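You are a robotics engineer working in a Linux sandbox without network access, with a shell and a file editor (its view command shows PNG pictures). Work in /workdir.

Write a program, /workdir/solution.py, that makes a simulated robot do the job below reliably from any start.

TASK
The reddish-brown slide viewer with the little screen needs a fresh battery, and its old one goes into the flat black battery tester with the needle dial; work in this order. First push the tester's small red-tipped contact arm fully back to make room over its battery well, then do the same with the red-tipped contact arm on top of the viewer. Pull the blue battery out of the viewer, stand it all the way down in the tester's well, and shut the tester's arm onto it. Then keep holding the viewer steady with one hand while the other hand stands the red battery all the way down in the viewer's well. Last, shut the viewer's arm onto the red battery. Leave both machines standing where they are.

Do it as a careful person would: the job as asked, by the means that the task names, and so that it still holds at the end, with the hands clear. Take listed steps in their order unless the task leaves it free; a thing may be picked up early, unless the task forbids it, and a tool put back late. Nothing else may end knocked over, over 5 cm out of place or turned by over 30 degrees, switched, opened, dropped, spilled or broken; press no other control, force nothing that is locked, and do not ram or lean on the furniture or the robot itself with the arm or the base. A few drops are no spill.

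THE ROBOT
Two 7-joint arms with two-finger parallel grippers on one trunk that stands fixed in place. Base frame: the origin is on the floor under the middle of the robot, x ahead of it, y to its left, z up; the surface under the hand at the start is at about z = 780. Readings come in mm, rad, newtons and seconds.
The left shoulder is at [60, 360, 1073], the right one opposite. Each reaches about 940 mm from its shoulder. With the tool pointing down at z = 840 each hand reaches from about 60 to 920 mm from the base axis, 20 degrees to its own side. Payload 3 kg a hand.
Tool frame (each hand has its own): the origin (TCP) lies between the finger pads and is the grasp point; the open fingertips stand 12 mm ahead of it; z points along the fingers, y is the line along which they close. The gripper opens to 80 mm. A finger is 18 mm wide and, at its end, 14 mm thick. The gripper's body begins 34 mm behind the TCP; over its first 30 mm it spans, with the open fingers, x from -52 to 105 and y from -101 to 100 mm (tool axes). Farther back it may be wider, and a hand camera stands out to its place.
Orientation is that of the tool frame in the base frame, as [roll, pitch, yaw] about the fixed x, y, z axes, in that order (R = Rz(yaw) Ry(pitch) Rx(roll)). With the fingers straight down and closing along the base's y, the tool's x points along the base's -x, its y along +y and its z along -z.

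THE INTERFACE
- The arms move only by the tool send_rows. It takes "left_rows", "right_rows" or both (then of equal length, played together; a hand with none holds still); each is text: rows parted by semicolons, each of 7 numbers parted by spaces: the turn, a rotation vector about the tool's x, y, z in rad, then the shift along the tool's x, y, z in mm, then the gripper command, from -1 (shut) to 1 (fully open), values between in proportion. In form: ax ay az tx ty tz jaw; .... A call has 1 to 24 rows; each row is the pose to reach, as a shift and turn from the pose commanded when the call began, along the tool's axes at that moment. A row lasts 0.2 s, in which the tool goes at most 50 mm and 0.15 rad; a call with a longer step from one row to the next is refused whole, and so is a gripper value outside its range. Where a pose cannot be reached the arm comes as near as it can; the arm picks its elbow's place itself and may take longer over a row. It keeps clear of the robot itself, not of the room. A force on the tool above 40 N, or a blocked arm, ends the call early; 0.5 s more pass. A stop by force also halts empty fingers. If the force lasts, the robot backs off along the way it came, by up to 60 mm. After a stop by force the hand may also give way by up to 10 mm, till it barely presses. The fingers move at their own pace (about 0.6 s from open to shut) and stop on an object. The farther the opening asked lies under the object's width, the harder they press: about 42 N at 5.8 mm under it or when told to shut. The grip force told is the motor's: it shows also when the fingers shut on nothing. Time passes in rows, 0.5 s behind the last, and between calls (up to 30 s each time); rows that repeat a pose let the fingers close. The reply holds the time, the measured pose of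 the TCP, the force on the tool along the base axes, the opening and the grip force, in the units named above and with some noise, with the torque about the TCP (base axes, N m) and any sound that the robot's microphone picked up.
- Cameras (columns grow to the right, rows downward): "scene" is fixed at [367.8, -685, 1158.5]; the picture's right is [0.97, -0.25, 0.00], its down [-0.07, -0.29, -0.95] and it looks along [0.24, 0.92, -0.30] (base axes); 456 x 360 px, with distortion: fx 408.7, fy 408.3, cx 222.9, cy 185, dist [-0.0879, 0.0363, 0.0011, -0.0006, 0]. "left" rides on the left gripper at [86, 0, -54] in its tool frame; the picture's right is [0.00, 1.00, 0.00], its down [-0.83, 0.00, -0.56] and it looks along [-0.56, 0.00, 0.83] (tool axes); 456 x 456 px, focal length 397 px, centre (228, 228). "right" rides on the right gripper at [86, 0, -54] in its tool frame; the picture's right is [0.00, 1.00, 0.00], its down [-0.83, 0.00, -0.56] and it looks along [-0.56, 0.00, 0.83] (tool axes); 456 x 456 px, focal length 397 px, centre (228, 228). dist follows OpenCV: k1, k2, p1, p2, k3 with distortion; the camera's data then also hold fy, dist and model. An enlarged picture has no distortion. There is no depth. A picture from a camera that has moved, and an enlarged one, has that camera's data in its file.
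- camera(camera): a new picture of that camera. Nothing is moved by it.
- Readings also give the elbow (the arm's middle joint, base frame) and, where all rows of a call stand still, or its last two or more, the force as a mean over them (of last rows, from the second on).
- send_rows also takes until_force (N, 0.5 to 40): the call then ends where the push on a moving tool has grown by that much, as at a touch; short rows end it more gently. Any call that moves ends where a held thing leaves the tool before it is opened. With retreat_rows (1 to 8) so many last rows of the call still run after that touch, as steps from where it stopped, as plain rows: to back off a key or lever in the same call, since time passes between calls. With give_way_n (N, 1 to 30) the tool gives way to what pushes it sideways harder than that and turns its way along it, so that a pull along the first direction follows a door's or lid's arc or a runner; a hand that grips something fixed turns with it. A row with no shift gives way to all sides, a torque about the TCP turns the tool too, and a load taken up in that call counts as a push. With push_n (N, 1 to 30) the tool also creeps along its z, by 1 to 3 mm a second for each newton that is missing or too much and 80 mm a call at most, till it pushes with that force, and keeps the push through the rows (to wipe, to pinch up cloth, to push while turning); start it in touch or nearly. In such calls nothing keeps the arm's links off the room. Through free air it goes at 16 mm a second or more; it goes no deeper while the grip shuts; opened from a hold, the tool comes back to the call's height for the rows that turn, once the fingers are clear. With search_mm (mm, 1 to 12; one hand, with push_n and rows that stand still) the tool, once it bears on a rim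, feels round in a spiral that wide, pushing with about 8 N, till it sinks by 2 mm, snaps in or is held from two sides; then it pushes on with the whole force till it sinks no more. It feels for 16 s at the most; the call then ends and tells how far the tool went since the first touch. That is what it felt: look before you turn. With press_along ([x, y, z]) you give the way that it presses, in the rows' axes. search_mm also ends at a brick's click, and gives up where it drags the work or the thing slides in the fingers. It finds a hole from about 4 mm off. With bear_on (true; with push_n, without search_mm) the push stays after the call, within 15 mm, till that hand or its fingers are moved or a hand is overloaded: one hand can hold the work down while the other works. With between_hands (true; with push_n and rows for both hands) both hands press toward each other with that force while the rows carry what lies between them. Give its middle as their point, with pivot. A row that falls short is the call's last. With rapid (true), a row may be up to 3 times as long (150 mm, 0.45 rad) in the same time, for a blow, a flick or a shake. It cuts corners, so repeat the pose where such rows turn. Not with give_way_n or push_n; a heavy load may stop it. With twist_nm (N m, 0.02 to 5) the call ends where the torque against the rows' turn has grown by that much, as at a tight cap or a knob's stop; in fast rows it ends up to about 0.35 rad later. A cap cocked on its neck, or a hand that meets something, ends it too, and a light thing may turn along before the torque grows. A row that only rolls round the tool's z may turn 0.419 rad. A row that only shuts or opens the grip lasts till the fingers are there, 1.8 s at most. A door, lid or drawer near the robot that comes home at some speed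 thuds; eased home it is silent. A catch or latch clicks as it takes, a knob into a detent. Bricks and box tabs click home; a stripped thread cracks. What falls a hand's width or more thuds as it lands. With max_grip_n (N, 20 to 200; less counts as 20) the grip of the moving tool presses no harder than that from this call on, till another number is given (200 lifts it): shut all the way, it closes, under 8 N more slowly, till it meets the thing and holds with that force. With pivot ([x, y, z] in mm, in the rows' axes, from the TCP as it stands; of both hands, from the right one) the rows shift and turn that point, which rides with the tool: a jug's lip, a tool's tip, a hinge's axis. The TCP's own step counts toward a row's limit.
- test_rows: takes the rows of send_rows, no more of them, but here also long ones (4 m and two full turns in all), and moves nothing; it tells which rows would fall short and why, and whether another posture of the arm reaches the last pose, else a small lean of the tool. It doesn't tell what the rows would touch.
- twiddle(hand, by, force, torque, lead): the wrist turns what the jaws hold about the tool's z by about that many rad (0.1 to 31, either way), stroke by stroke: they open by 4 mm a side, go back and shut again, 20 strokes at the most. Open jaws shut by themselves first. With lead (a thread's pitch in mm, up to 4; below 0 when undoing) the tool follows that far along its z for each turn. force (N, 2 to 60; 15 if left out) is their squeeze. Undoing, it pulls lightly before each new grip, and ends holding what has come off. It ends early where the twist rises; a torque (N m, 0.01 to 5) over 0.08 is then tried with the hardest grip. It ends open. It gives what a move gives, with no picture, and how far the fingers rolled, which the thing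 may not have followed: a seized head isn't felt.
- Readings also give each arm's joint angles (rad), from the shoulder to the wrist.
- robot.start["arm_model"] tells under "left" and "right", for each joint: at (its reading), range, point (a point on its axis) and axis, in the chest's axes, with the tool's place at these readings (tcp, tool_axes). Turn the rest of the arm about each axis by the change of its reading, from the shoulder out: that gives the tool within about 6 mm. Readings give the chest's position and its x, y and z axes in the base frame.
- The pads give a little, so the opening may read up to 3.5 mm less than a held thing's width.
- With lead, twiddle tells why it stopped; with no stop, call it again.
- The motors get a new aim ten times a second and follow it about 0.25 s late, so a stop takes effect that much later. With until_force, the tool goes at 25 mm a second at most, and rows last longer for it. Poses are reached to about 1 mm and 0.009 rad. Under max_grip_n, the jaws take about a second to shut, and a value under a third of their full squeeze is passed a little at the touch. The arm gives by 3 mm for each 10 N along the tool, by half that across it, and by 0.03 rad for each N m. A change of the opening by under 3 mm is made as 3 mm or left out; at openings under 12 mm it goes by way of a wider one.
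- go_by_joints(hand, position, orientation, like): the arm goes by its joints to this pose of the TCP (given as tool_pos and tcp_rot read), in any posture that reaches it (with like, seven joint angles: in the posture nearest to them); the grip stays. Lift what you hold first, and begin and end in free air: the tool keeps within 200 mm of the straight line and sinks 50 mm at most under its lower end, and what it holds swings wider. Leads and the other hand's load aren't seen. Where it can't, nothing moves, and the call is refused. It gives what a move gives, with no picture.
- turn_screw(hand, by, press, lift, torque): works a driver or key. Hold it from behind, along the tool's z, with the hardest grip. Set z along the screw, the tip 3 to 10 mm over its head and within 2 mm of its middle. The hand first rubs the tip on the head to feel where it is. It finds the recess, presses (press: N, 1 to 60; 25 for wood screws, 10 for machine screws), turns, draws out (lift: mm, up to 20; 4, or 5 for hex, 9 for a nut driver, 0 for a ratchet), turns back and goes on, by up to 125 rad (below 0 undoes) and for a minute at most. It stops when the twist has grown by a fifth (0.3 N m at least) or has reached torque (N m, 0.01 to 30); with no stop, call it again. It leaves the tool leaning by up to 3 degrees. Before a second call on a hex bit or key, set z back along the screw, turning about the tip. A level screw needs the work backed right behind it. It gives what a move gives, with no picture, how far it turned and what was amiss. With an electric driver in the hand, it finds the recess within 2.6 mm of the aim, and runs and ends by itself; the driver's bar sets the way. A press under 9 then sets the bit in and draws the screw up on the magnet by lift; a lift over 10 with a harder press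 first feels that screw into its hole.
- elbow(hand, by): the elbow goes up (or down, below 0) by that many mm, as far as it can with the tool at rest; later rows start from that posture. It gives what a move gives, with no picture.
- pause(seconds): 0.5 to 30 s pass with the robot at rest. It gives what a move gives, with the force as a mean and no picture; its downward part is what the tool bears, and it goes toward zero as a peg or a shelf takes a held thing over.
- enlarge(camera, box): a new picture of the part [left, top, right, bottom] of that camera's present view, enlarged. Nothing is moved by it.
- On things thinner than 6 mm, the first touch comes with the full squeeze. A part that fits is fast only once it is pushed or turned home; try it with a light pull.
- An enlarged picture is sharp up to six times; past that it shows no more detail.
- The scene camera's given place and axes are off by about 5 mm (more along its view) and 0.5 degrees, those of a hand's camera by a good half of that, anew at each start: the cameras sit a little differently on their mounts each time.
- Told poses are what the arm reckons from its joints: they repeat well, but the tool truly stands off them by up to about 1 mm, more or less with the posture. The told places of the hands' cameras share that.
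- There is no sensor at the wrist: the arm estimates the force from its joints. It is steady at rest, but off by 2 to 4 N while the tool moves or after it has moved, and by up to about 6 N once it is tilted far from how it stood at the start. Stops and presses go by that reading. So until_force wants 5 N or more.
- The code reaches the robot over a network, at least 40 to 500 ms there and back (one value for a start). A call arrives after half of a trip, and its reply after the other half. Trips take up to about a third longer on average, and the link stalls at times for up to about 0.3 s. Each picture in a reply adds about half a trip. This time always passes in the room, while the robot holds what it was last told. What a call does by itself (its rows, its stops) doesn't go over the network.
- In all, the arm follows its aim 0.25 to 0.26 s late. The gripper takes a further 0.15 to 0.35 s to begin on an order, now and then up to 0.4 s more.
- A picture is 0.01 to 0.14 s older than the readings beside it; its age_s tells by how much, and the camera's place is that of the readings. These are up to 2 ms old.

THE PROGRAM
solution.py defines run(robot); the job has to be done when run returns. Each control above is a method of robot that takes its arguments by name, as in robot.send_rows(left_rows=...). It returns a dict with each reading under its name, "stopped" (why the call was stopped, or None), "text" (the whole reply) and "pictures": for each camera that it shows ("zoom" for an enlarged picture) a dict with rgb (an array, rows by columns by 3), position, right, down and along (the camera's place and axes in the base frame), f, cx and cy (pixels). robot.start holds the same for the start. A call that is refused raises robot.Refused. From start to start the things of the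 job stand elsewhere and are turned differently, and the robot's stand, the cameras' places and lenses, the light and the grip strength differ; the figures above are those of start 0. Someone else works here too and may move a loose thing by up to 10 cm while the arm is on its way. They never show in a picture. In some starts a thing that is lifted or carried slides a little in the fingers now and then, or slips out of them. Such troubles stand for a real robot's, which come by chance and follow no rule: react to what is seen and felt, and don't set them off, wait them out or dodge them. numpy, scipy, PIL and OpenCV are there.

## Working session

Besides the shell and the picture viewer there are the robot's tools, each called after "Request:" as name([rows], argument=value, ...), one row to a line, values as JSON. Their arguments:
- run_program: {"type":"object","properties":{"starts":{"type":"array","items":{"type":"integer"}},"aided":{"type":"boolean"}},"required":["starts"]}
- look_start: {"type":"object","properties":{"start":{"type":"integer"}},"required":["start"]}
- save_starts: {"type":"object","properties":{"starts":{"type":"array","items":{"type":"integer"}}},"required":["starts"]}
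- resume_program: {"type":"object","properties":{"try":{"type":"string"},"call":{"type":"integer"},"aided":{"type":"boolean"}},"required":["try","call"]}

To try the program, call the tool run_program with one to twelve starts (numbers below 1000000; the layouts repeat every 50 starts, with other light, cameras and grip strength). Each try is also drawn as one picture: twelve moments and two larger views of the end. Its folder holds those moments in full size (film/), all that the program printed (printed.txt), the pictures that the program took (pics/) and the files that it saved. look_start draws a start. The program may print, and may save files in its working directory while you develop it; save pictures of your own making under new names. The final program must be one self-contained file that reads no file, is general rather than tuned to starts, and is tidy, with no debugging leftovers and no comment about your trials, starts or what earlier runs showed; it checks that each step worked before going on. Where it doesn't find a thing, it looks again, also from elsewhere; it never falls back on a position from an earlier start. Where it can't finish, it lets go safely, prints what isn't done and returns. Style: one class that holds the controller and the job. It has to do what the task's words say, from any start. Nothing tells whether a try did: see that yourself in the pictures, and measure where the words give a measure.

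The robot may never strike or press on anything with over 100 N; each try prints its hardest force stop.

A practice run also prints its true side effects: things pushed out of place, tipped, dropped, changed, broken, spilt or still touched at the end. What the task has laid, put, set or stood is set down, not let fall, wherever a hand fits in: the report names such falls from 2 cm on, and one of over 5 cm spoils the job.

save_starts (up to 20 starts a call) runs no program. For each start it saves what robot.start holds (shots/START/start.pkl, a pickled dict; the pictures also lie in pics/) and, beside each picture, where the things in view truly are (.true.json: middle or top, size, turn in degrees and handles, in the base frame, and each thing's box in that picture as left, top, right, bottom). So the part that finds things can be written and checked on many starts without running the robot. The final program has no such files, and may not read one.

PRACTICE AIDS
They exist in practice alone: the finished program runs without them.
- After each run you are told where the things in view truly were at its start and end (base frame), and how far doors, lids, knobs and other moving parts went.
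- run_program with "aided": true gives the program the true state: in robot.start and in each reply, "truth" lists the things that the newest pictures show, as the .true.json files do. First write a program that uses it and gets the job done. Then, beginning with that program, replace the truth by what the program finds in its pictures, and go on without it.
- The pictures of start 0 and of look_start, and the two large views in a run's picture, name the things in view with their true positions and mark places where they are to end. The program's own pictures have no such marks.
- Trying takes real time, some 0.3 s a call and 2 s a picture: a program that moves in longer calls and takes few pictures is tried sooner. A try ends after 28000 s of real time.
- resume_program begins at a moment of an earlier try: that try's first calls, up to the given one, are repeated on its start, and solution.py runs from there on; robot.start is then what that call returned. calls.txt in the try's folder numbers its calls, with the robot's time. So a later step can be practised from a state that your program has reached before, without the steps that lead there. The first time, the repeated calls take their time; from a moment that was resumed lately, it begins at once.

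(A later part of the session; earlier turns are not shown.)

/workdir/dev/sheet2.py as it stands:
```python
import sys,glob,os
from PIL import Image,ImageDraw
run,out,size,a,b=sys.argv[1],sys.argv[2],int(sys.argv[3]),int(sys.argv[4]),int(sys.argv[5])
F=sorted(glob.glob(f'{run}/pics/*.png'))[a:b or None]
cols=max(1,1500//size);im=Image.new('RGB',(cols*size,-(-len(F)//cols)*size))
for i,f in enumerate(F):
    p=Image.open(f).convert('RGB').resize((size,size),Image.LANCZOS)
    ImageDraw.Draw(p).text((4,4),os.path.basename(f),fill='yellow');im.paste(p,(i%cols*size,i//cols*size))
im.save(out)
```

Request:
run_program(starts=[512,513,514,515,516,517,529,530,531,532,534,535])

```text
start 512: the program ran to its end; ended at 228 s after 133 calls; force stops 0; side effects: none; picture: runs/038_start512/film.png
truly, at the start (base frame, mm): tester contact arm middle [577.0, 240.0, 846.0], turned to -0.0 degrees (shut 0.0, open 100.0); viewer contact arm middle [683.0, -168.0, 877.0], turned to 1.8 degrees (shut 0.0, open 100.0); battery middle [679.0, -162.0, 850.0], turned -145.0 degrees; tester well top [585.0, 240.0, 795.0], turned -90.0 degrees; slide viewer middle [655.0, -200.0, 827.0], turned 35.0 degrees; battery middle [684.0, 126.0, 805.0], turned -61.0 degrees; viewer battery well top [678.0, -162.0, 825.0], turned 35.0 degrees; test key middle [560.0, 302.0, 824.0], slid to -0.0 (shut 0.0, open 4.0); battery tester middle [580.0, 280.0, 812.0], turned -90.0 degrees; old statement middle [722.0, 260.0, 780.0], turned -92.0 degrees; book plate middle [722.0, 435.0, 780.0], turned -88.0 degrees; seed envelope middle [850.0, 260.0, 780.0], turned -89.0 degrees; rechargeable battery middle [800.0, -240.0, 805.0], turned -71.0 degrees; record card middle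 [850.0, 435.0, 780.0], turned -90.0 degrees
truly, at the end (base frame, mm): tester contact arm middle [577.0, 244.0, 847.0], turned to 1.4 degrees (shut 0.0, open 100.0); viewer contact arm middle [681.0, -164.0, 877.0], turned to 1.6 degrees (shut 0.0, open 100.0); battery middle [584.0, 243.0, 820.0], turned 64.0 degrees; tester well top [584.0, 243.0, 795.0], turned -91.0 degrees; slide viewer middle [655.0, -196.0, 827.0], turned 37.0 degrees; battery middle [677.0, -158.0, 850.0], turned 30.0 degrees; viewer battery well top [676.0, -158.0, 825.0], turned 37.0 degrees; test key middle [561.0, 306.0, 824.0], slid to -0.0 (shut 0.0, open 4.0); battery tester middle [580.0, 284.0, 812.0], turned -91.0 degrees
truly, parts that move: tester contact arm turns from 0 (shut) to 100 (open) degrees: -0 at the start, -0 to 100 on the way, 1.4 at the end; viewer contact arm turns from 0 (shut) to 100 (open) degrees: 1.8 at the start, 1.3 to 100 on the way, 1.6 at the end; test key slides from 0 (shut) to 4 (open) mm: -0 at the start, -0 to -0 on the way, -0 at the end; tare key slides from 0 (shut) to 4 (open) mm: -0 at the start, -0 to -0 on the way, -0 at the end; sorting table middle drawer slides from 0 (shut) to 288 (open) mm: 0 at the start, 0 to 0 on the way, 0 at the end; viewer switch turns from 0 (shut) to 60 (open) degrees: 0 at the start, 0 to 0 on the way, 0 at the end; seal press lever turns from 0 (shut) to 36 (open) degrees: -0 at the start, -0 to -0 on the way, -0 at the end

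start 513: the program ran to its end; ended at 261 s after 139 calls; force stops 0; side effects: none; picture: runs/038_start513/film.png
truly, at the start (base frame, mm): tester contact arm middle [577.0, 190.0, 846.0], turned to -0.0 degrees (shut 0.0, open 100.0); viewer contact arm middle [476.0, -51.0, 877.0], turned to 1.8 degrees (shut 0.0, open 100.0); battery middle [477.0, -58.0, 850.0], turned 15.0 degrees; tester well top [585.0, 190.0, 795.0], turned -90.0 degrees; slide viewer middle [513.0, -30.0, 827.0], turned -165.0 degrees; battery middle [439.0, 62.0, 805.0], turned 155.0 degrees; viewer battery well top [478.0, -58.0, 825.0], turned -165.0 degrees; test key middle [560.0, 252.0, 824.0], slid to -0.0 (shut 0.0, open 4.0); battery tester middle [580.0, 230.0, 812.0], turned -90.0 degrees; old statement middle [722.0, 210.0, 780.0], turned -92.0 degrees; book plate middle [722.0, 385.0, 780.0], turned -88.0 degrees; seed envelope middle [850.0, 210.0, 780.0], turned -89.0 degrees; tare key middle [702.0, 536.0, 805.0], slid to -0.0 (shut 0.0, open 4.0); record card middle [850.0, 385.0, 780.0], turned -90.0 degrees; rechargeable battery middle [800.0, -290.0, 805.0], turned -71.0 degrees
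truly, at the end (base frame, mm): tester contact arm middle [581.0, 189.0, 847.0], turned to 1.5 degrees (shut 0.0, open 100.0); viewer contact arm middle [476.0, -51.0, 877.0], turned to 1.5 degrees (shut 0.0, open 100.0); battery middle [588.0, 189.0, 820.0], turned 87.0 degrees; tester well top [588.0, 189.0, 795.0], turned -88.0 degrees; slide viewer middle [513.0, -31.0, 827.0], turned -165.0 degrees; battery middle [478.0, -59.0, 850.0], turned 155.0 degrees; viewer battery well top [478.0, -58.0, 825.0], turned -165.0 degrees; stamp pad middle [550.0, 600.0, 787.0], turned 90.0 degrees; test key middle [561.0, 250.0, 824.0], slid to -0.0 (shut 0.0, open 4.0); battery tester middle [582.0, 229.0, 812.0], turned -88.0 degrees; tare key middle [702.0, 536.0, 805.0], slid to -0.0 (shut 0.0, open 4.0)
truly, parts that move: tester contact arm turns from 0 (shut) to 100 (open) degrees: -0 at the start, -0 to 100 on the way, 1.5 at the end; viewer contact arm turns from 0 (shut) to 100 (open) degrees: 1.8 at the start, 1.3 to 100 on the way, 1.5 at the end; test key slides from 0 (shut) to 4 (open) mm: -0 at the start, -0 to -0 on the way, -0 at the end; tare key slides from 0 (shut) to 4 (open) mm: -0 at the start, -0 to -0 on the way, -0 at the end; viewer switch turns from 0 (shut) to 60 (open) degrees: 0 at the start, 0 to 0 on the way, 0 at the end

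start 514: the program ran to its end; ended at 261 s after 132 calls; force stops 0; side effects: none; picture: runs/038_start514/film.png
truly, at the start (base frame, mm): tester contact arm middle [577.0, 140.0, 846.0], turned to -0.0 degrees (shut 0.0, open 100.0); viewer contact arm middle [604.0, -136.0, 877.0], turned to 1.8 degrees (shut 0.0, open 100.0); battery middle [605.0, -143.0, 850.0], turned 7.0 degrees; tester well top [585.0, 140.0, 795.0], turned -90.0 degrees; slide viewer middle [643.0, -121.0, 827.0], turned -173.0 degrees; battery middle [432.0, -121.0, 805.0], turned 168.0 degrees; viewer battery well top [605.0, -143.0, 825.0], turned -173.0 degrees; test key middle [560.0, 202.0, 824.0], slid to -0.0 (shut 0.0, open 4.0); battery tester middle [580.0, 180.0, 812.0], turned -90.0 degrees; viewer switch middle [598.0, -75.0, 816.0], turned to 0.0 degrees (shut 0.0, open 60.0); old statement middle [722.0, 160.0, 780.0], turned -92.0 degrees; book plate middle [722.0, 335.0, 780.0], turned -88.0 degrees; rechargeable battery middle [800.0, -340.0, 805.0], turned -71.0 degrees; seed envelope middle [850.0, 160.0, 780.0], turned -89.0 degrees; rechargeable battery middle [800.0, -385.0, 805.0], turned -180.0 degrees; tare key middle [702.0, 486.0, 805.0], slid to -0.0 (shut 0.0, open 4.0)
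truly, at the end (base frame, mm): tester contact arm middle [579.0, 140.0, 847.0], turned to 1.5 degrees (shut 0.0, open 100.0); viewer contact arm middle [607.0, -138.0, 877.0], turned to 1.5 degrees (shut 0.0, open 100.0); battery middle [586.0, 141.0, 820.0], turned 89.0 degrees; tester well top [586.0, 140.0, 795.0], turned -90.0 degrees; slide viewer middle [646.0, -122.0, 827.0], turned -172.0 degrees; battery middle [607.0, -146.0, 850.0], turned -122.0 degrees; viewer battery well top [608.0, -146.0, 825.0], turned -172.0 degrees; stamp pad middle [550.0, 550.0, 787.0], turned 90.0 degrees; test key middle [561.0, 202.0, 824.0], slid to -0.0 (shut 0.0, open 4.0); tare key middle [702.0, 486.0, 805.0], slid to -0.0 (shut 0.0, open 4.0); battery tester middle [581.0, 180.0, 812.0], turned -90.0 degrees
truly, parts that move: tester contact arm turns from 0 (shut) to 100 (open) degrees: -0 at the start, -0 to 100 on the way, 1.5 at the end; viewer contact arm turns from 0 (shut) to 100 (open) degrees: 1.8 at the start, 1.1 to 100 on the way, 1.5 at the end; test key slides from 0 (shut) to 4 (open) mm: -0 at the start, -0 to -0 on the way, -0 at the end; viewer switch turns from 0 (shut) to 60 (open) degrees: 0 at the start, 0 to 0 on the way, 0 at the end; tare key slides from 0 (shut) to 4 (open) mm: -0 at the start, -0 to -0 on the way, -0 at the end; sorting table middle drawer slides from 0 (shut) to 288 (open) mm: 0 at the start, 0 to 0 on the way, 0 at the end

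start 515: the program ran to its end; ended at 288 s after 145 calls; force stops 0; side effects: none; picture: runs/038_start515/film.png
truly, at the start (base frame, mm): tester contact arm middle [577.0, 140.0, 846.0], turned to -0.0 degrees (shut 0.0, open 100.0); viewer contact arm middle [706.0, -306.0, 877.0], turned to 1.8 degrees (shut 0.0, open 100.0); battery middle [705.0, -299.0, 850.0], turned -177.0 degrees; tester well top [585.0, 140.0, 795.0], turned -90.0 degrees; slide viewer middle [665.0, -318.0, 827.0], turned 3.0 degrees; battery middle [627.0, -88.0, 805.0], turned -10.0 degrees; viewer battery well top [705.0, -298.0, 825.0], turned 3.0 degrees; test key middle [560.0, 202.0, 824.0], slid to -0.0 (shut 0.0, open 4.0); battery tester middle [580.0, 180.0, 812.0], turned -90.0 degrees; viewer switch middle [707.0, -367.0, 816.0], turned to 0.0 degrees (shut 0.0, open 60.0); old statement middle [722.0, 160.0, 780.0], turned -92.0 degrees; book plate middle [722.0, 335.0, 780.0], turned -88.0 degrees; rechargeable battery middle [800.0, -340.0, 805.0], turned -71.0 degrees; rechargeable battery middle [800.0, -385.0, 805.0], turned -180.0 degrees
truly, at the end (base frame, mm): tester contact arm middle [578.0, 141.0, 847.0], turned to 1.5 degrees (shut 0.0, open 100.0); viewer contact arm middle [704.0, -304.0, 877.0], turned to 1.5 degrees (shut 0.0, open 100.0); battery middle [585.0, 141.0, 820.0], turned 50.0 degrees; tester well top [585.0, 141.0, 795.0], turned -90.0 degrees; slide viewer middle [664.0, -316.0, 827.0], turned 4.0 degrees; battery middle [702.0, -296.0, 850.0], turned -137.0 degrees; viewer battery well top [704.0, -296.0, 825.0], turned 4.0 degrees; stamp pad middle [550.0, 550.0, 787.0], turned 90.0 degrees; tare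 key middle [702.0, 486.0, 805.0], slid to -0.0 (shut 0.0, open 4.0); viewer switch middle [706.0, -365.0, 816.0], turned to 0.0 degrees (shut 0.0, open 60.0); battery tester middle [580.0, 181.0, 812.0], turned -90.0 degrees
truly, parts that move: tester contact arm turns from 0 (shut) to 100 (open) degrees: -0 at the start, -0 to 100 on the way, 1.5 at the end; viewer contact arm turns from 0 (shut) to 100 (open) degrees: 1.8 at the start, 1 to 100 on the way, 1.5 at the end; test key slides from 0 (shut) to 4 (open) mm: -0 at the start, -0 to -0 on the way, -0 at the end; viewer switch turns from 0 (shut) to 60 (open) degrees: 0 at the start, 0 to 0 on the way, 0 at the end; tare key slides from 0 (shut) to 4 (open) mm: -0 at the start, -0 to -0 on the way, -0 at the end; coin counter zero key slides from 0 (shut) to 4 (open) mm: -0 at the start, -0 to -0 on the way, -0 at the end; coin counter switch slides from 0 (shut) to 25 (open) mm: 0 at the start, 0 to 0 on the way, 0 at the end

start 516: the program ran to its end; ended at 221 s after 130 calls; force stops 0; side effects: none; picture: runs/038_start516/film.png
truly, at the start (base frame, mm): tester contact arm middle [577.0, 140.0, 846.0], turned to -0.0 degrees (shut 0.0, open 100.0); viewer contact arm middle [508.0, -172.0, 877.0], turned to 1.8 degrees (shut 0.0, open 100.0); battery middle [501.0, -173.0, 850.0], turned -84.0 degrees; tester well top [585.0, 140.0, 795.0], turned -90.0 degrees; slide viewer middle [522.0, -212.0, 827.0], turned 96.0 degrees; battery middle [709.0, -54.0, 805.0], turned -65.0 degrees; viewer battery well top [501.0, -173.0, 825.0], turned 96.0 degrees; test key middle [560.0, 202.0, 824.0], slid to -0.0 (shut 0.0, open 4.0); battery tester middle [580.0, 180.0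, 812.0], turned -90.0 degrees; viewer switch middle [569.0, -168.0, 816.0], turned to 0.0 degrees (shut 0.0, open 60.0); old statement middle [722.0, 160.0, 780.0], turned -92.0 degrees; book plate middle [722.0, 335.0, 780.0], turned -88.0 degrees; seed envelope middle [850.0, 160.0, 780.0], turned -89.0 degrees; record card middle [850.0, 335.0, 780.0], turned -90.0 degrees; rechargeable battery middle [800.0, -340.0, 805.0], turned -71.0 degrees; letter scale middle [770.0, 530.0, 794.0], turned -95.0 degrees
truly, at the end (base frame, mm): tester contact arm middle [578.0, 141.0, 847.0], turned to 1.5 degrees (shut 0.0, open 100.0); viewer contact arm middle [507.0, -172.0, 877.0], turned to 1.7 degrees (shut 0.0, open 100.0); battery middle [585.0, 140.0, 820.0], turned 77.0 degrees; tester well top [586.0, 141.0, 795.0], turned -90.0 degrees; slide viewer middle [521.0, -212.0, 827.0], turned 96.0 degrees; battery middle [499.0, -173.0, 850.0], turned 0.0 degrees; viewer battery well top [499.0, -173.0, 825.0], turned 96.0 degrees; test key middle [560.0, 203.0, 824.0], slid to -0.0 (shut 0.0, open 4.0); viewer switch middle [568.0, -168.0, 816.0], turned to 0.0 degrees (shut 0.0, open 60.0); battery tester middle [581.0, 181.0, 812.0], turned -90.0 degrees
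truly, parts that move: tester contact arm turns from 0 (shut) to 100 (open) degrees: -0 at the start, -0 to 100 on the way, 1.5 at the end; viewer contact arm turns from 0 (shut) to 100 (open) degrees: 1.8 at the start, 1.1 to 100 on the way, 1.7 at the end; test key slides from 0 (shut) to 4 (open) mm: -0 at the start, -0 to -0 on the way, -0 at the end; viewer switch turns from 0 (shut) to 60 (open) degrees: 0 at the start, 0 to 0 on the way, 0 at the end; tare key slides from 0 (shut) to 4 (open) mm: -0 at the start, -0 to -0 on the way, -0 at the end; sorting table middle drawer slides from 0 (shut) to 288 (open) mm: 0 at the start, 0 to 0 on the way, 0 at the end

start 517: the program ran to its end; ended at 469 s after 229 calls; force stops 0; side effects: none; picture: runs/038_start517/film.png
truly, at the start (base frame, mm): tester contact arm middle [627.0, 190.0, 846.0], turned to -0.0 degrees (shut 0.0, open 100.0); viewer contact arm middle [662.0, -47.0, 877.0], turned to 1.8 degrees (shut 0.0, open 100.0); battery middle [660.0, -54.0, 850.0], turned -9.0 degrees; tester well top [635.0, 190.0, 795.0], turned -90.0 degrees; slide viewer middle [704.0, -44.0, 827.0], turned 171.0 degrees; battery middle [546.0, -32.0, 805.0], turned -172.0 degrees; viewer battery well top [660.0, -54.0, 825.0], turned 171.0 degrees; test key middle [610.0, 252.0, 824.0], slid to -0.0 (shut 0.0, open 4.0); battery tester middle [630.0, 230.0, 812.0], turned -90.0 degrees; book plate middle [772.0, 385.0, 780.0], turned -88.0 degrees; old statement middle [772.0, 210.0, 780.0], turned -92.0 degrees; tare key middle [752.0, 536.0, 805.0], slid to -0.0 (shut 0.0, open 4.0); rechargeable battery middle [850.0, -290.0, 805.0], turned -71.0 degrees; rechargeable battery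 middle [850.0, -335.0, 805.0], turned -180.0 degrees; stamp pad middle [600.0, 600.0, 787.0], turned 90.0 degrees; battery middle [850.0, -380.0, 805.0], turned -157.0 degrees
truly, at the end (base frame, mm): tester contact arm middle [630.0, 190.0, 847.0], turned to 1.6 degrees (shut 0.0, open 100.0); viewer contact arm middle [663.0, -48.0, 877.0], turned to 1.6 degrees (shut 0.0, open 100.0); battery middle [637.0, 190.0, 820.0], turned 89.0 degrees; tester well top [637.0, 190.0, 795.0], turned -88.0 degrees; slide viewer middle [705.0, -44.0, 827.0], turned 171.0 degrees; battery middle [661.0, -55.0, 850.0], turned -80.0 degrees; viewer battery well top [661.0, -55.0, 825.0], turned 171.0 degrees; stamp pad middle [600.0, 600.0, 787.0], turned 90.0 degrees; test key middle [610.0, 251.0, 824.0], slid to -0.0 (shut 0.0, open 4.0); battery tester middle [631.0, 230.0, 812.0], turned -88.0 degrees
truly, parts that move: tester contact arm turns from 0 (shut) to 100 (open) degrees: -0 at the start, -0 to 100 on the way, 1.6 at the end; viewer contact arm turns from 0 (shut) to 100 (open) degrees: 1.8 at the start, 1.1 to 100 on the way, 1.6 at the end; test key slides from 0 (shut) to 4 (open) mm: -0 at the start, -0 to -0 on the way, -0 at the end; tare key slides from 0 (shut) to 4 (open) mm: -0 at the start, -0 to -0 on the way, -0 at the end; sorting table left drawer slides from 0 (shut) to 288 (open) mm: 0 at the start, 0 to 0 on the way, 0 at the end; viewer switch turns from 0 (shut) to 60 (open) degrees: 0 at the start, 0 to 0 on the way, 0 at the end; sorting table middle drawer slides from 0 (shut) to 288 (open) mm: 0 at the start, 0 to 0 on the way, 0 at the end; repeat switch slides from 0 (shut) to 30 (open) mm: 0 at the start, 0 to 0 on the way, 0 at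 the end

start 529: the program ran to its end; ended at 234 s after 129 calls; force stops 0; side effects: none; picture: runs/038_start529/film.png
truly, at the start (base frame, mm): tester contact arm middle [577.0, 140.0, 846.0], turned to -0.0 degrees (shut 0.0, open 100.0); viewer contact arm middle [480.0, -284.0, 877.0], turned to 1.8 degrees (shut 0.0, open 100.0); battery middle [478.0, -291.0, 850.0], turned -18.0 degrees; tester well top [585.0, 140.0, 795.0], turned -90.0 degrees; slide viewer middle [522.0, -287.0, 827.0], turned 162.0 degrees; battery middle [583.0, 29.0, 805.0], turned 174.0 degrees; viewer battery well top [478.0, -291.0, 825.0], turned 162.0 degrees; test key middle [560.0, 202.0, 824.0], slid to -0.0 (shut 0.0, open 4.0); battery tester middle [580.0, 180.0, 812.0], turned -90.0 degrees; viewer switch middle [501.0, -226.0, 816.0], turned to 0.0 degrees (shut 0.0, open 60.0); old statement middle [722.0, 160.0, 780.0], turned -92.0 degrees; book plate middle [722.0, 335.0, 780.0], turned -88.0 degrees; seed envelope middle [850.0, 160.0, 780.0], turned -89.0 degrees; sorting table left drawer middle [611.0, 307.0, 683.0], slid to 0.0 (shut 0.0, open 288.0)
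truly, at the end (base frame, mm): tester contact arm middle [580.0, 139.0, 847.0], turned to 1.6 degrees (shut 0.0, open 100.0); viewer contact arm middle [480.0, -286.0, 877.0], turned to 1.6 degrees (shut 0.0, open 100.0); battery middle [587.0, 140.0, 820.0], turned 72.0 degrees; tester well top [588.0, 140.0, 795.0], turned -89.0 degrees; slide viewer middle [522.0, -288.0, 827.0], turned 163.0 degrees; battery middle [478.0, -294.0, 850.0], turned 29.0 degrees; viewer battery well top [478.0, -293.0, 825.0], turned 163.0 degrees; stamp pad middle [550.0, 550.0, 787.0], turned 90.0 degrees; viewer switch middle [500.0, -228.0, 816.0], turned to 0.0 degrees (shut 0.0, open 60.0); test key middle [561.0, 201.0, 824.0], slid to -0.0 (shut 0.0, open 4.0); battery tester middle [582.0, 180.0, 812.0], turned -89.0 degrees
truly, parts that move: tester contact arm turns from 0 (shut) to 100 (open) degrees: -0 at the start, -0 to 100 on the way, 1.6 at the end; viewer contact arm turns from 0 (shut) to 100 (open) degrees: 1.8 at the start, 1.3 to 100 on the way, 1.6 at the end; test key slides from 0 (shut) to 4 (open) mm: -0 at the start, -0 to -0 on the way, -0 at the end; viewer switch turns from 0 (shut) to 60 (open) degrees: 0 at the start, 0 to 0 on the way, 0 at the end; sorting table left drawer slides from 0 (shut) to 288 (open) mm: 0 at the start, 0 to 0 on the way, 0 at the end; tare key slides from 0 (shut) to 4 (open) mm: -0 at the start, -0 to -0 on the way, -0 at the end; sorting table middle drawer slides from 0 (shut) to 288 (open) mm: 0 at the start, 0 to 0 on the way, 0 at the end

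start 530: the program ran to its end; ended at 225 s after 130 calls; force stops 0; side effects: none; picture: runs/038_start530/film.png
truly, at the start (base frame, mm): tester contact arm middle [577.0, 190.0, 846.0], turned to -0.0 degrees (shut 0.0, open 100.0); viewer contact arm middle [436.0, -156.0, 877.0], turned to 1.8 degrees (shut 0.0, open 100.0); battery middle [436.0, -163.0, 850.0], turned 3.0 degrees; tester well top [585.0, 190.0, 795.0], turned -90.0 degrees; slide viewer middle [476.0, -144.0, 827.0], turned -177.0 degrees; battery middle [623.0, 106.0, 805.0], turned 172.0 degrees; viewer battery well top [436.0, -163.0, 825.0], turned -177.0 degrees; test key middle [560.0, 252.0, 824.0], slid to -0.0 (shut 0.0, open 4.0); battery tester middle [580.0, 230.0, 812.0], turned -90.0 degrees; rechargeable battery middle [800.0, -290.0, 805.0], turned -71.0 degrees; rechargeable battery middle [800.0, -335.0, 805.0], turned -180.0 degrees; old statement middle [722.0, 210.0, 780.0], turned -92.0 degrees; battery middle [800.0, -380.0, 805.0], turned -157.0 degrees; staple strip middle [865.0, -250.0, 783.0], turned -76.0 degrees; book plate middle [722.0, 385.0, 780.0], turned -88.0 degrees; staple strip middle [865.0, -215.0, 783.0], turned -83.0 degrees
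truly, at the end (base frame, mm): tester contact arm middle [579.0, 191.0, 847.0], turned to 1.5 degrees (shut 0.0, open 100.0); viewer contact arm middle [436.0, -157.0, 877.0], turned to 1.6 degrees (shut 0.0, open 100.0); battery middle [587.0, 191.0, 820.0], turned 89.0 degrees; tester well top [587.0, 191.0, 795.0], turned -89.0 degrees; slide viewer middle [476.0, -144.0, 827.0], turned -177.0 degrees; battery middle [436.0, -164.0, 850.0], turned -175.0 degrees; viewer battery well top [436.0, -164.0, 825.0], turned -177.0 degrees; stamp pad middle [550.0, 600.0, 787.0], turned 90.0 degrees; battery tester middle [581.0, 231.0, 812.0], turned -89.0 degrees
truly, parts that move: tester contact arm turns from 0 (shut) to 100 (open) degrees: -0 at the start, -0 to 100 on the way, 1.5 at the end; viewer contact arm turns from 0 (shut) to 100 (open) degrees: 1.8 at the start, 1.3 to 100 on the way, 1.6 at the end; test key slides from 0 (shut) to 4 (open) mm: -0 at the start, -0 to -0 on the way, -0 at the end; sorting table left drawer slides from 0 (shut) to 288 (open) mm: 0 at the start, 0 to 0 on the way, 0 at the end; viewer switch turns from 0 (shut) to 60 (open) degrees: 0 at the start, 0 to 0 on the way, 0 at the end; tare key slides from 0 (shut) to 4 (open) mm: -0 at the start, -0 to -0 on the way, -0 at the end; sorting table middle drawer slides from 0 (shut) to 288 (open) mm: 0 at the start, 0 to 0 on the way, 0 at the end

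start 531: the program ran to its end; ended at 274 s after 158 calls; force stops 0; side effects: none; picture: runs/038_start531/film.png
truly, at the start (base frame, mm): tester contact arm middle [577.0, 190.0, 846.0], turned to -0.0 degrees (shut 0.0, open 100.0); viewer contact arm middle [707.0, -209.0, 877.0], turned to 1.8 degrees (shut 0.0, open 100.0); battery middle [714.0, -211.0, 850.0], turned 78.0 degrees; tester well top [585.0, 190.0, 795.0], turned -90.0 degrees; slide viewer middle [706.0, -167.0, 827.0], turned -102.0 degrees; battery middle [706.0, 32.0, 805.0], turned -162.0 degrees; viewer battery well top [714.0, -211.0, 825.0], turned -102.0 degrees; viewer switch middle [647.0, -195.0, 816.0], turned to 0.0 degrees (shut 0.0, open 60.0); test key middle [560.0, 252.0, 824.0], slid to -0.0 (shut 0.0, open 4.0); battery tester middle [580.0, 230.0, 812.0], turned -90.0 degrees; rechargeable battery middle [800.0, -335.0, 805.0], turned -180.0 degrees; battery middle [800.0, -380.0, 805.0], turned -157.0 degrees; rechargeable battery middle [800.0, -290.0, 805.0], turned -71.0 degrees; coin saucer middle [770.0, -510.0, 789.0], turned 90.0 degrees; old statement middle [722.0, 210.0, 780.0], turned -92.0 degrees; staple strip middle [865.0, -250.0, 783.0], turned -76.0 degrees
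truly, at the end (base frame, mm): tester contact arm middle [579.0, 190.0, 847.0], turned to 1.5 degrees (shut 0.0, open 100.0); viewer contact arm middle [708.0, -207.0, 877.0], turned to 1.4 degrees (shut 0.0, open 100.0); battery middle [586.0, 190.0, 820.0], turned 69.0 degrees; tester well top [586.0, 191.0, 795.0], turned -89.0 degrees; slide viewer middle [707.0, -165.0, 827.0], turned -102.0 degrees; battery middle [715.0, -208.0, 850.0], turned 163.0 degrees; viewer battery well top [716.0, -208.0, 825.0], turned -102.0 degrees; battery tester middle [581.0, 230.0, 812.0], turned -89.0 degrees
truly, parts that move: tester contact arm turns from 0 (shut) to 100 (open) degrees: -0 at the start, -0 to 100 on the way, 1.5 at the end; viewer contact arm turns from 0 (shut) to 100 (open) degrees: 1.8 at the start, 1.2 to 100 on the way, 1.4 at the end; viewer switch turns from 0 (shut) to 60 (open) degrees: 0 at the start, 0 to 0 on the way, 0 at the end; test key slides from 0 (shut) to 4 (open) mm: -0 at the start, -0 to -0 on the way, -0 at the end; tare key slides from 0 (shut) to 4 (open) mm: -0 at the start, -0 to -0 on the way, -0 at the end; number wheel turns from 0 (shut) to 270 (open) degrees: 0 at the start, 0 to 0 on the way, 0 at the end; desk stapler lever turns from 0 (shut) to 36 (open) degrees: -0 at the start, -0 to -0 on the way, -0 at the end

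start 532: the program ran to its end; ended at 267 s after 141 calls; force stops 0; side effects: none; picture: runs/038_start532/film.png
truly, at the start (base frame, mm): tester contact arm middle [627.0, 140.0, 846.0], turned to -0.0 degrees (shut 0.0, open 100.0); viewer contact arm middle [619.0, -26.0, 877.0], turned to 1.8 degrees (shut 0.0, open 100.0); battery middle [616.0, -32.0, 850.0], turned -23.0 degrees; tester well top [635.0, 140.0, 795.0], turned -90.0 degrees; slide viewer middle [660.0, -32.0, 827.0], turned 157.0 degrees; battery middle [462.0, 199.0, 805.0], turned 180.0 degrees; viewer battery well top [616.0, -33.0, 825.0], turned 157.0 degrees; test key middle [610.0, 202.0, 824.0], slid to -0.0 (shut 0.0, open 4.0); battery tester middle [630.0, 180.0, 812.0], turned -90.0 degrees; viewer switch middle [645.0, 30.0, 816.0], turned to 0.0 degrees (shut 0.0, open 60.0); old statement middle [772.0, 160.0, 780.0], turned -92.0 degrees; rechargeable battery middle [850.0, -340.0, 805.0], turned -71.0 degrees; book plate middle [772.0, 335.0, 780.0], turned -88.0 degrees
truly, at the end (base frame, mm): tester contact arm middle [628.0, 141.0, 847.0], turned to 1.4 degrees (shut 0.0, open 100.0); viewer contact arm middle [618.0, -26.0, 877.0], turned to 1.5 degrees (shut 0.0, open 100.0); battery middle [637.0, 140.0, 820.0], turned 71.0 degrees; slide viewer middle [660.0, -33.0, 827.0], turned 157.0 degrees; battery middle [615.0, -34.0, 850.0], turned -126.0 degrees; viewer battery well top [615.0, -33.0, 825.0], turned 157.0 degrees; stamp pad middle [600.0, 550.0, 787.0], turned 90.0 degrees; test key middle [611.0, 203.0, 824.0], slid to -0.0 (shut 0.0, open 4.0)
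truly, parts that move: tester contact arm turns from 0 (shut) to 100 (open) degrees: -0 at the start, -0 to 100 on the way, 1.4 at the end; viewer contact arm turns from 0 (shut) to 100 (open) degrees: 1.8 at the start, 1.3 to 100 on the way, 1.5 at the end; test key slides from 0 (shut) to 4 (open) mm: -0 at the start, -0 to -0 on the way, -0 at the end; viewer switch turns from 0 (shut) to 60 (open) degrees: 0 at the start, 0 to 0 on the way, 0 at the end; tare key slides from 0 (shut) to 4 (open) mm: -0 at the start, -0 to -0 on the way, -0 at the end; sorting table left drawer slides from 0 (shut) to 288 (open) mm: 0 at the start, 0 to 0 on the way, 0 at the end

start 534: the program ran to its end; ended at 252 s after 150 calls; force stops 0; side effects: none; picture: runs/038_start534/film.png
truly, at the start (base frame, mm): tester contact arm middle [577.0, 190.0, 846.0], turned to -0.0 degrees (shut 0.0, open 100.0); viewer contact arm middle [499.0, -56.0, 877.0], turned to 1.8 degrees (shut 0.0, open 100.0); battery middle [492.0, -59.0, 850.0], turned -64.0 degrees; tester well top [585.0, 190.0, 795.0], turned -90.0 degrees; slide viewer middle [526.0, -88.0, 827.0], turned 116.0 degrees; battery middle [539.0, 120.0, 805.0], turned -121.0 degrees; viewer switch middle [555.0, -31.0, 816.0], turned to 0.0 degrees (shut 0.0, open 60.0); test key middle [560.0, 252.0, 824.0], slid to -0.0 (shut 0.0, open 4.0); battery tester middle [580.0, 230.0, 812.0], turned -90.0 degrees; rechargeable battery middle [800.0, -290.0, 805.0], turned -71.0 degrees; rechargeable battery middle [800.0, -335.0, 805.0], turned -180.0 degrees; staple strip middle [865.0, -180.0, 783.0], turned -90.0 degrees; rubber stamp middle [875.0, -70.0, 819.0], turned -90.0 degrees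; staple strip middle [865.0, -215.0, 783.0], turned -83.0 degrees; staple strip middle [865.0, -250.0, 783.0], turned -76.0 degrees; battery middle [800.0, -380.0, 805.0], turned -157.0 degrees
truly, at the end (base frame, mm): tester contact arm middle [580.0, 190.0, 847.0], turned to 1.4 degrees (shut 0.0, open 100.0); viewer contact arm middle [497.0, -55.0, 877.0], turned to 1.6 degrees (shut 0.0, open 100.0); battery middle [588.0, 190.0, 820.0], turned 94.0 degrees; tester well top [588.0, 190.0, 795.0], turned -89.0 degrees; slide viewer middle [524.0, -88.0, 827.0], turned 116.0 degrees; battery middle [490.0, -58.0, 850.0], turned -31.0 degrees; viewer battery well top [491.0, -58.0, 825.0], turned 116.0 degrees; stamp pad middle [550.0, 600.0, 787.0], turned 90.0 degrees; test key middle [561.0, 252.0, 824.0], slid to -0.0 (shut 0.0, open 4.0); battery tester middle [582.0, 230.0, 812.0], turned -89.0 degrees
truly, parts that move: tester contact arm turns from 0 (shut) to 100 (open) degrees: -0 at the start, -0 to 100 on the way, 1.4 at the end; viewer contact arm turns from 0 (shut) to 100 (open) degrees: 1.8 at the start, 1.3 to 100 on the way, 1.6 at the end; viewer switch turns from 0 (shut) to 60 (open) degrees: 0 at the start, 0 to 0 on the way, 0 at the end; test key slides from 0 (shut) to 4 (open) mm: -0 at the start, -0 to -0 on the way, -0 at the end; tare key slides from 0 (shut) to 4 (open) mm: -0 at the start, -0 to -0 on the way, -0 at the end; repeat switch slides from 0 (shut) to 30 (open) mm: 0 at the start, 0 to 0 on the way, 0 at the end

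start 535: the program ran to its end; ended at 249 s after 132 calls; force stops 0; side effects: none; picture: runs/038_start535/film.png
truly, at the start (base frame, mm): tester contact arm middle [577.0, 190.0, 846.0], turned to -0.0 degrees (shut 0.0, open 100.0); viewer contact arm middle [808.0, -117.0, 877.0], turned to 1.8 degrees (shut 0.0, open 100.0); battery middle [815.0, -114.0, 850.0], turned 111.0 degrees; tester well top [585.0, 190.0, 795.0], turned -90.0 degrees; slide viewer middle [784.0, -82.0, 827.0], turned -69.0 degrees; battery middle [527.0, -101.0, 805.0], turned 90.0 degrees; viewer battery well top [815.0, -114.0, 825.0], turned -69.0 degrees; test key middle [560.0, 252.0, 824.0], slid to -0.0 (shut 0.0, open 4.0); battery tester middle [580.0, 230.0, 812.0], turned -90.0 degrees; old statement middle [722.0, 210.0, 780.0], turned -92.0 degrees; book plate middle [722.0, 385.0, 780.0], turned -88.0 degrees; viewer switch middle [750.0, -137.0, 816.0], turned to 0.0 degrees (shut 0.0, open 60.0); rechargeable battery middle [800.0, -290.0, 805.0], turned -71.0 degrees; rechargeable battery middle [800.0, -335.0, 805.0], turned -180.0 degrees; battery middle [800.0, -380.0, 805.0], turned -157.0 degrees; seed envelope middle [850.0, 210.0, 780.0], turned -89.0 degrees
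truly, at the end (base frame, mm): tester contact arm middle [578.0, 190.0, 847.0], turned to 1.6 degrees (shut 0.0, open 100.0); viewer contact arm middle [809.0, -116.0, 877.0], turned to 1.6 degrees (shut 0.0, open 100.0); battery middle [586.0, 190.0, 820.0], turned 87.0 degrees; tester well top [586.0, 190.0, 795.0], turned -90.0 degrees; slide viewer middle [785.0, -81.0, 827.0], turned -68.0 degrees; battery middle [816.0, -112.0, 850.0], turned -88.0 degrees; viewer battery well top [816.0, -113.0, 825.0], turned -68.0 degrees; stamp pad middle [550.0, 600.0, 787.0], turned 90.0 degrees; battery tester middle [581.0, 230.0, 812.0], turned -90.0 degrees
truly, parts that move: tester contact arm turns from 0 (shut) to 100 (open) degrees: -0 at the start, -0 to 100 on the way, 1.6 at the end; viewer contact arm turns from 0 (shut) to 100 (open) degrees: 1.8 at the start, 1.2 to 100 on the way, 1.6 at the end; test key slides from 0 (shut) to 4 (open) mm: -0 at the start, -0 to -0 on the way, -0 at the end; viewer switch turns from 0 (shut) to 60 (open) degrees: 0 at the start, 0 to 0 on the way, 0 at the end; tare key slides from 0 (shut) to 4 (open) mm: -0 at the start, -0 to -0 on the way, -0 at the end; seal press lever turns from 0 (shut) to 36 (open) degrees: -0 at the start, -0 to -0 on the way, -0 at the end; desk stapler lever turns from 0 (shut) to 36 (open) degrees: -0 at the start, -0 to -0 on the way, -0 at the end; repeat switch slides from 0 (shut) to 30 (open) mm: 0 at the start, 0 to 0 on the way, 0 at the end
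```

```bash
cd /workdir; for d in runs/038_start*; do echo -n "${d##*start}: "; awk '{c=$4; printf "%s", (c=="camera"?"C":(c=="send_rows"?"r":"g"))}' $d/calls.txt; echo " printed:$(wc -c < $d/printed.txt)"; done; python3 dev/sheet2.py runs/038_start517 /tmp/a.png 214 16 0; python3 dev/sheet2.py runs/038_start531 /tmp/b.png 214 18 0; python3 dev/sheet2.py runs/038_start534 /tmp/c.png 214 18 0
```

```text
512: CCCggCgCgCgggCgCgCgCrgCrrrrgCrrrCrgggggCrrrgCrrrCrggCrrrrrggggggCrCrrrCgggCrrrrggCrrrCrggCrgCrCrCrrrggggggCrrrCrCrrrCrggCrrrCrggggCg printed:0
513: CCgCCCgCgCggCgCgCgggCgCgCgggCrggCrrrrgCrrrCrgggCrrrggCrrrCrggggCrrrrgCrrrrrgggCrCrrrCgggCrrrrggCrrrCrrgCrCrCrrrggggCrrrgCrCrrrCrgCrrrCrggCg printed:0
514: CCCCgCggCgCgCgggCgCgCgCrgCrrrrgCrrrCrggCrrrggggCrrrCrggggCrrrrgCrrrrrgggCrCrrrCggCrrrrgCrrrCrgCrgCrCrCrrrgggCrrrgCrCrrrCrgCrrrCrggCg printed:0
515: CCCCggCgCgCgggCgCgCgCrgCrrrrgCrrrCrgggggCrrrgCrrrCrgCrrrrrgggggggCrCrrrCggCrrrrgCrrrCrgCrgCrCrCgCrCrCrrrrCrgCrCrCrrrgggggCrrrCrCrrrCrgCrrrCrggCgg printed:0
516: CCgCgCCggCgCgCgggCgCgCgCrgCrrrrgCrrrCrggCrrrggCrrrCrgCrrrrggCrrrrrggCrCrrrCrgggCrrrgCrrrCrgCrggggCrCrCrrrggCrrrCrCrrrCrgCrrrCrggCg printed:0
517: CCgCCCggCgCgCgggCgCgCgCrgCrrrrgCrrrCrggggCrrrggggCrrrCrgggCrrrrgCrrrrrgggggggCrCrCggrrrCgCrggCrCrrrggCrrggCrrggCrrgCrCrrCrCrrCrCrrCrCrrCrCrCggrrrCgCrggCrCrrrggCrCrrrCrggCrrrggCrrrCrgCrgggCrCrCrrrgggCrrrCrCrrrCrrgggCrrrgCrrrCrggCg printed:0
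529: CCCggCgCgCgggCgCgCgCrgCrrrrgCrrrCrggCrrrggCrrrCrggCrrrrggCrrrrrggCrCrrrCrggggCrrrgggCrrrCrgCrgCrCrCrrrgggCrrrCrCrrrCrgCrrrCrggCgg printed:0
530: CCgCCggCgCgCgggCgCgCgCrgCrrrrgCrrrCrgCrrrggCrrrCrgggggCrrrrgCrrrrrgggCrCrrrCgggCrrrrggCrrrCrgCrgCrCrCrrrgggCrrrCrCrrrCrgCrrrCrggCg printed:0
531: CCCggCgCgCgggCgCgCgCrgCrrrrgCrrrCrgggCrrrgCrrrCrggggCrrrrgggCrrrrrrCgggggCrrrrgCrrrrrgggCrCrrrCgggCrrrrggCrrrCrgCrgCrCrCCgCrCrCrrrggggCrrrCrCrrrCrggCrrrCrgCgg printed:0
532: CCgCCggCgCgCgggCgCgCgCrgCrrrrgCrrrCrggCrrrggCrrrCrgCrrrrgCrrrrrggCrCrrrCrggggCrrrggCrrrCrgCrgggCrCrCgCrCrCrrrggCrrrCrCrrrCrggCrrrrgCrrrCrggCg printed:0
534: CCgCCggCgCgCgggCgCgCgCrgCrrrrgCrrrCrggggCrrrggCrrrCrgggCrrrrgCrrrrrrCggCrrrrgCrrrrrgCrCrrrCrggggCrrrggggCrrrCrgCrggggCrCrCrrrggCrrrCrCrrrCrgCrrrCrggCg printed:0
535: CCCCggCgCgCgggCgCgCgCrgCrrrrgCrrrCrgggCrrrgCrrrCrgggggCrrrrgCrrrrrggggggCrCrrrCgggCrrrrggCrrrCrgCrgCrCrCrrrggggCrrrCrCrrrCrgCrrrCrgg printed:0
```

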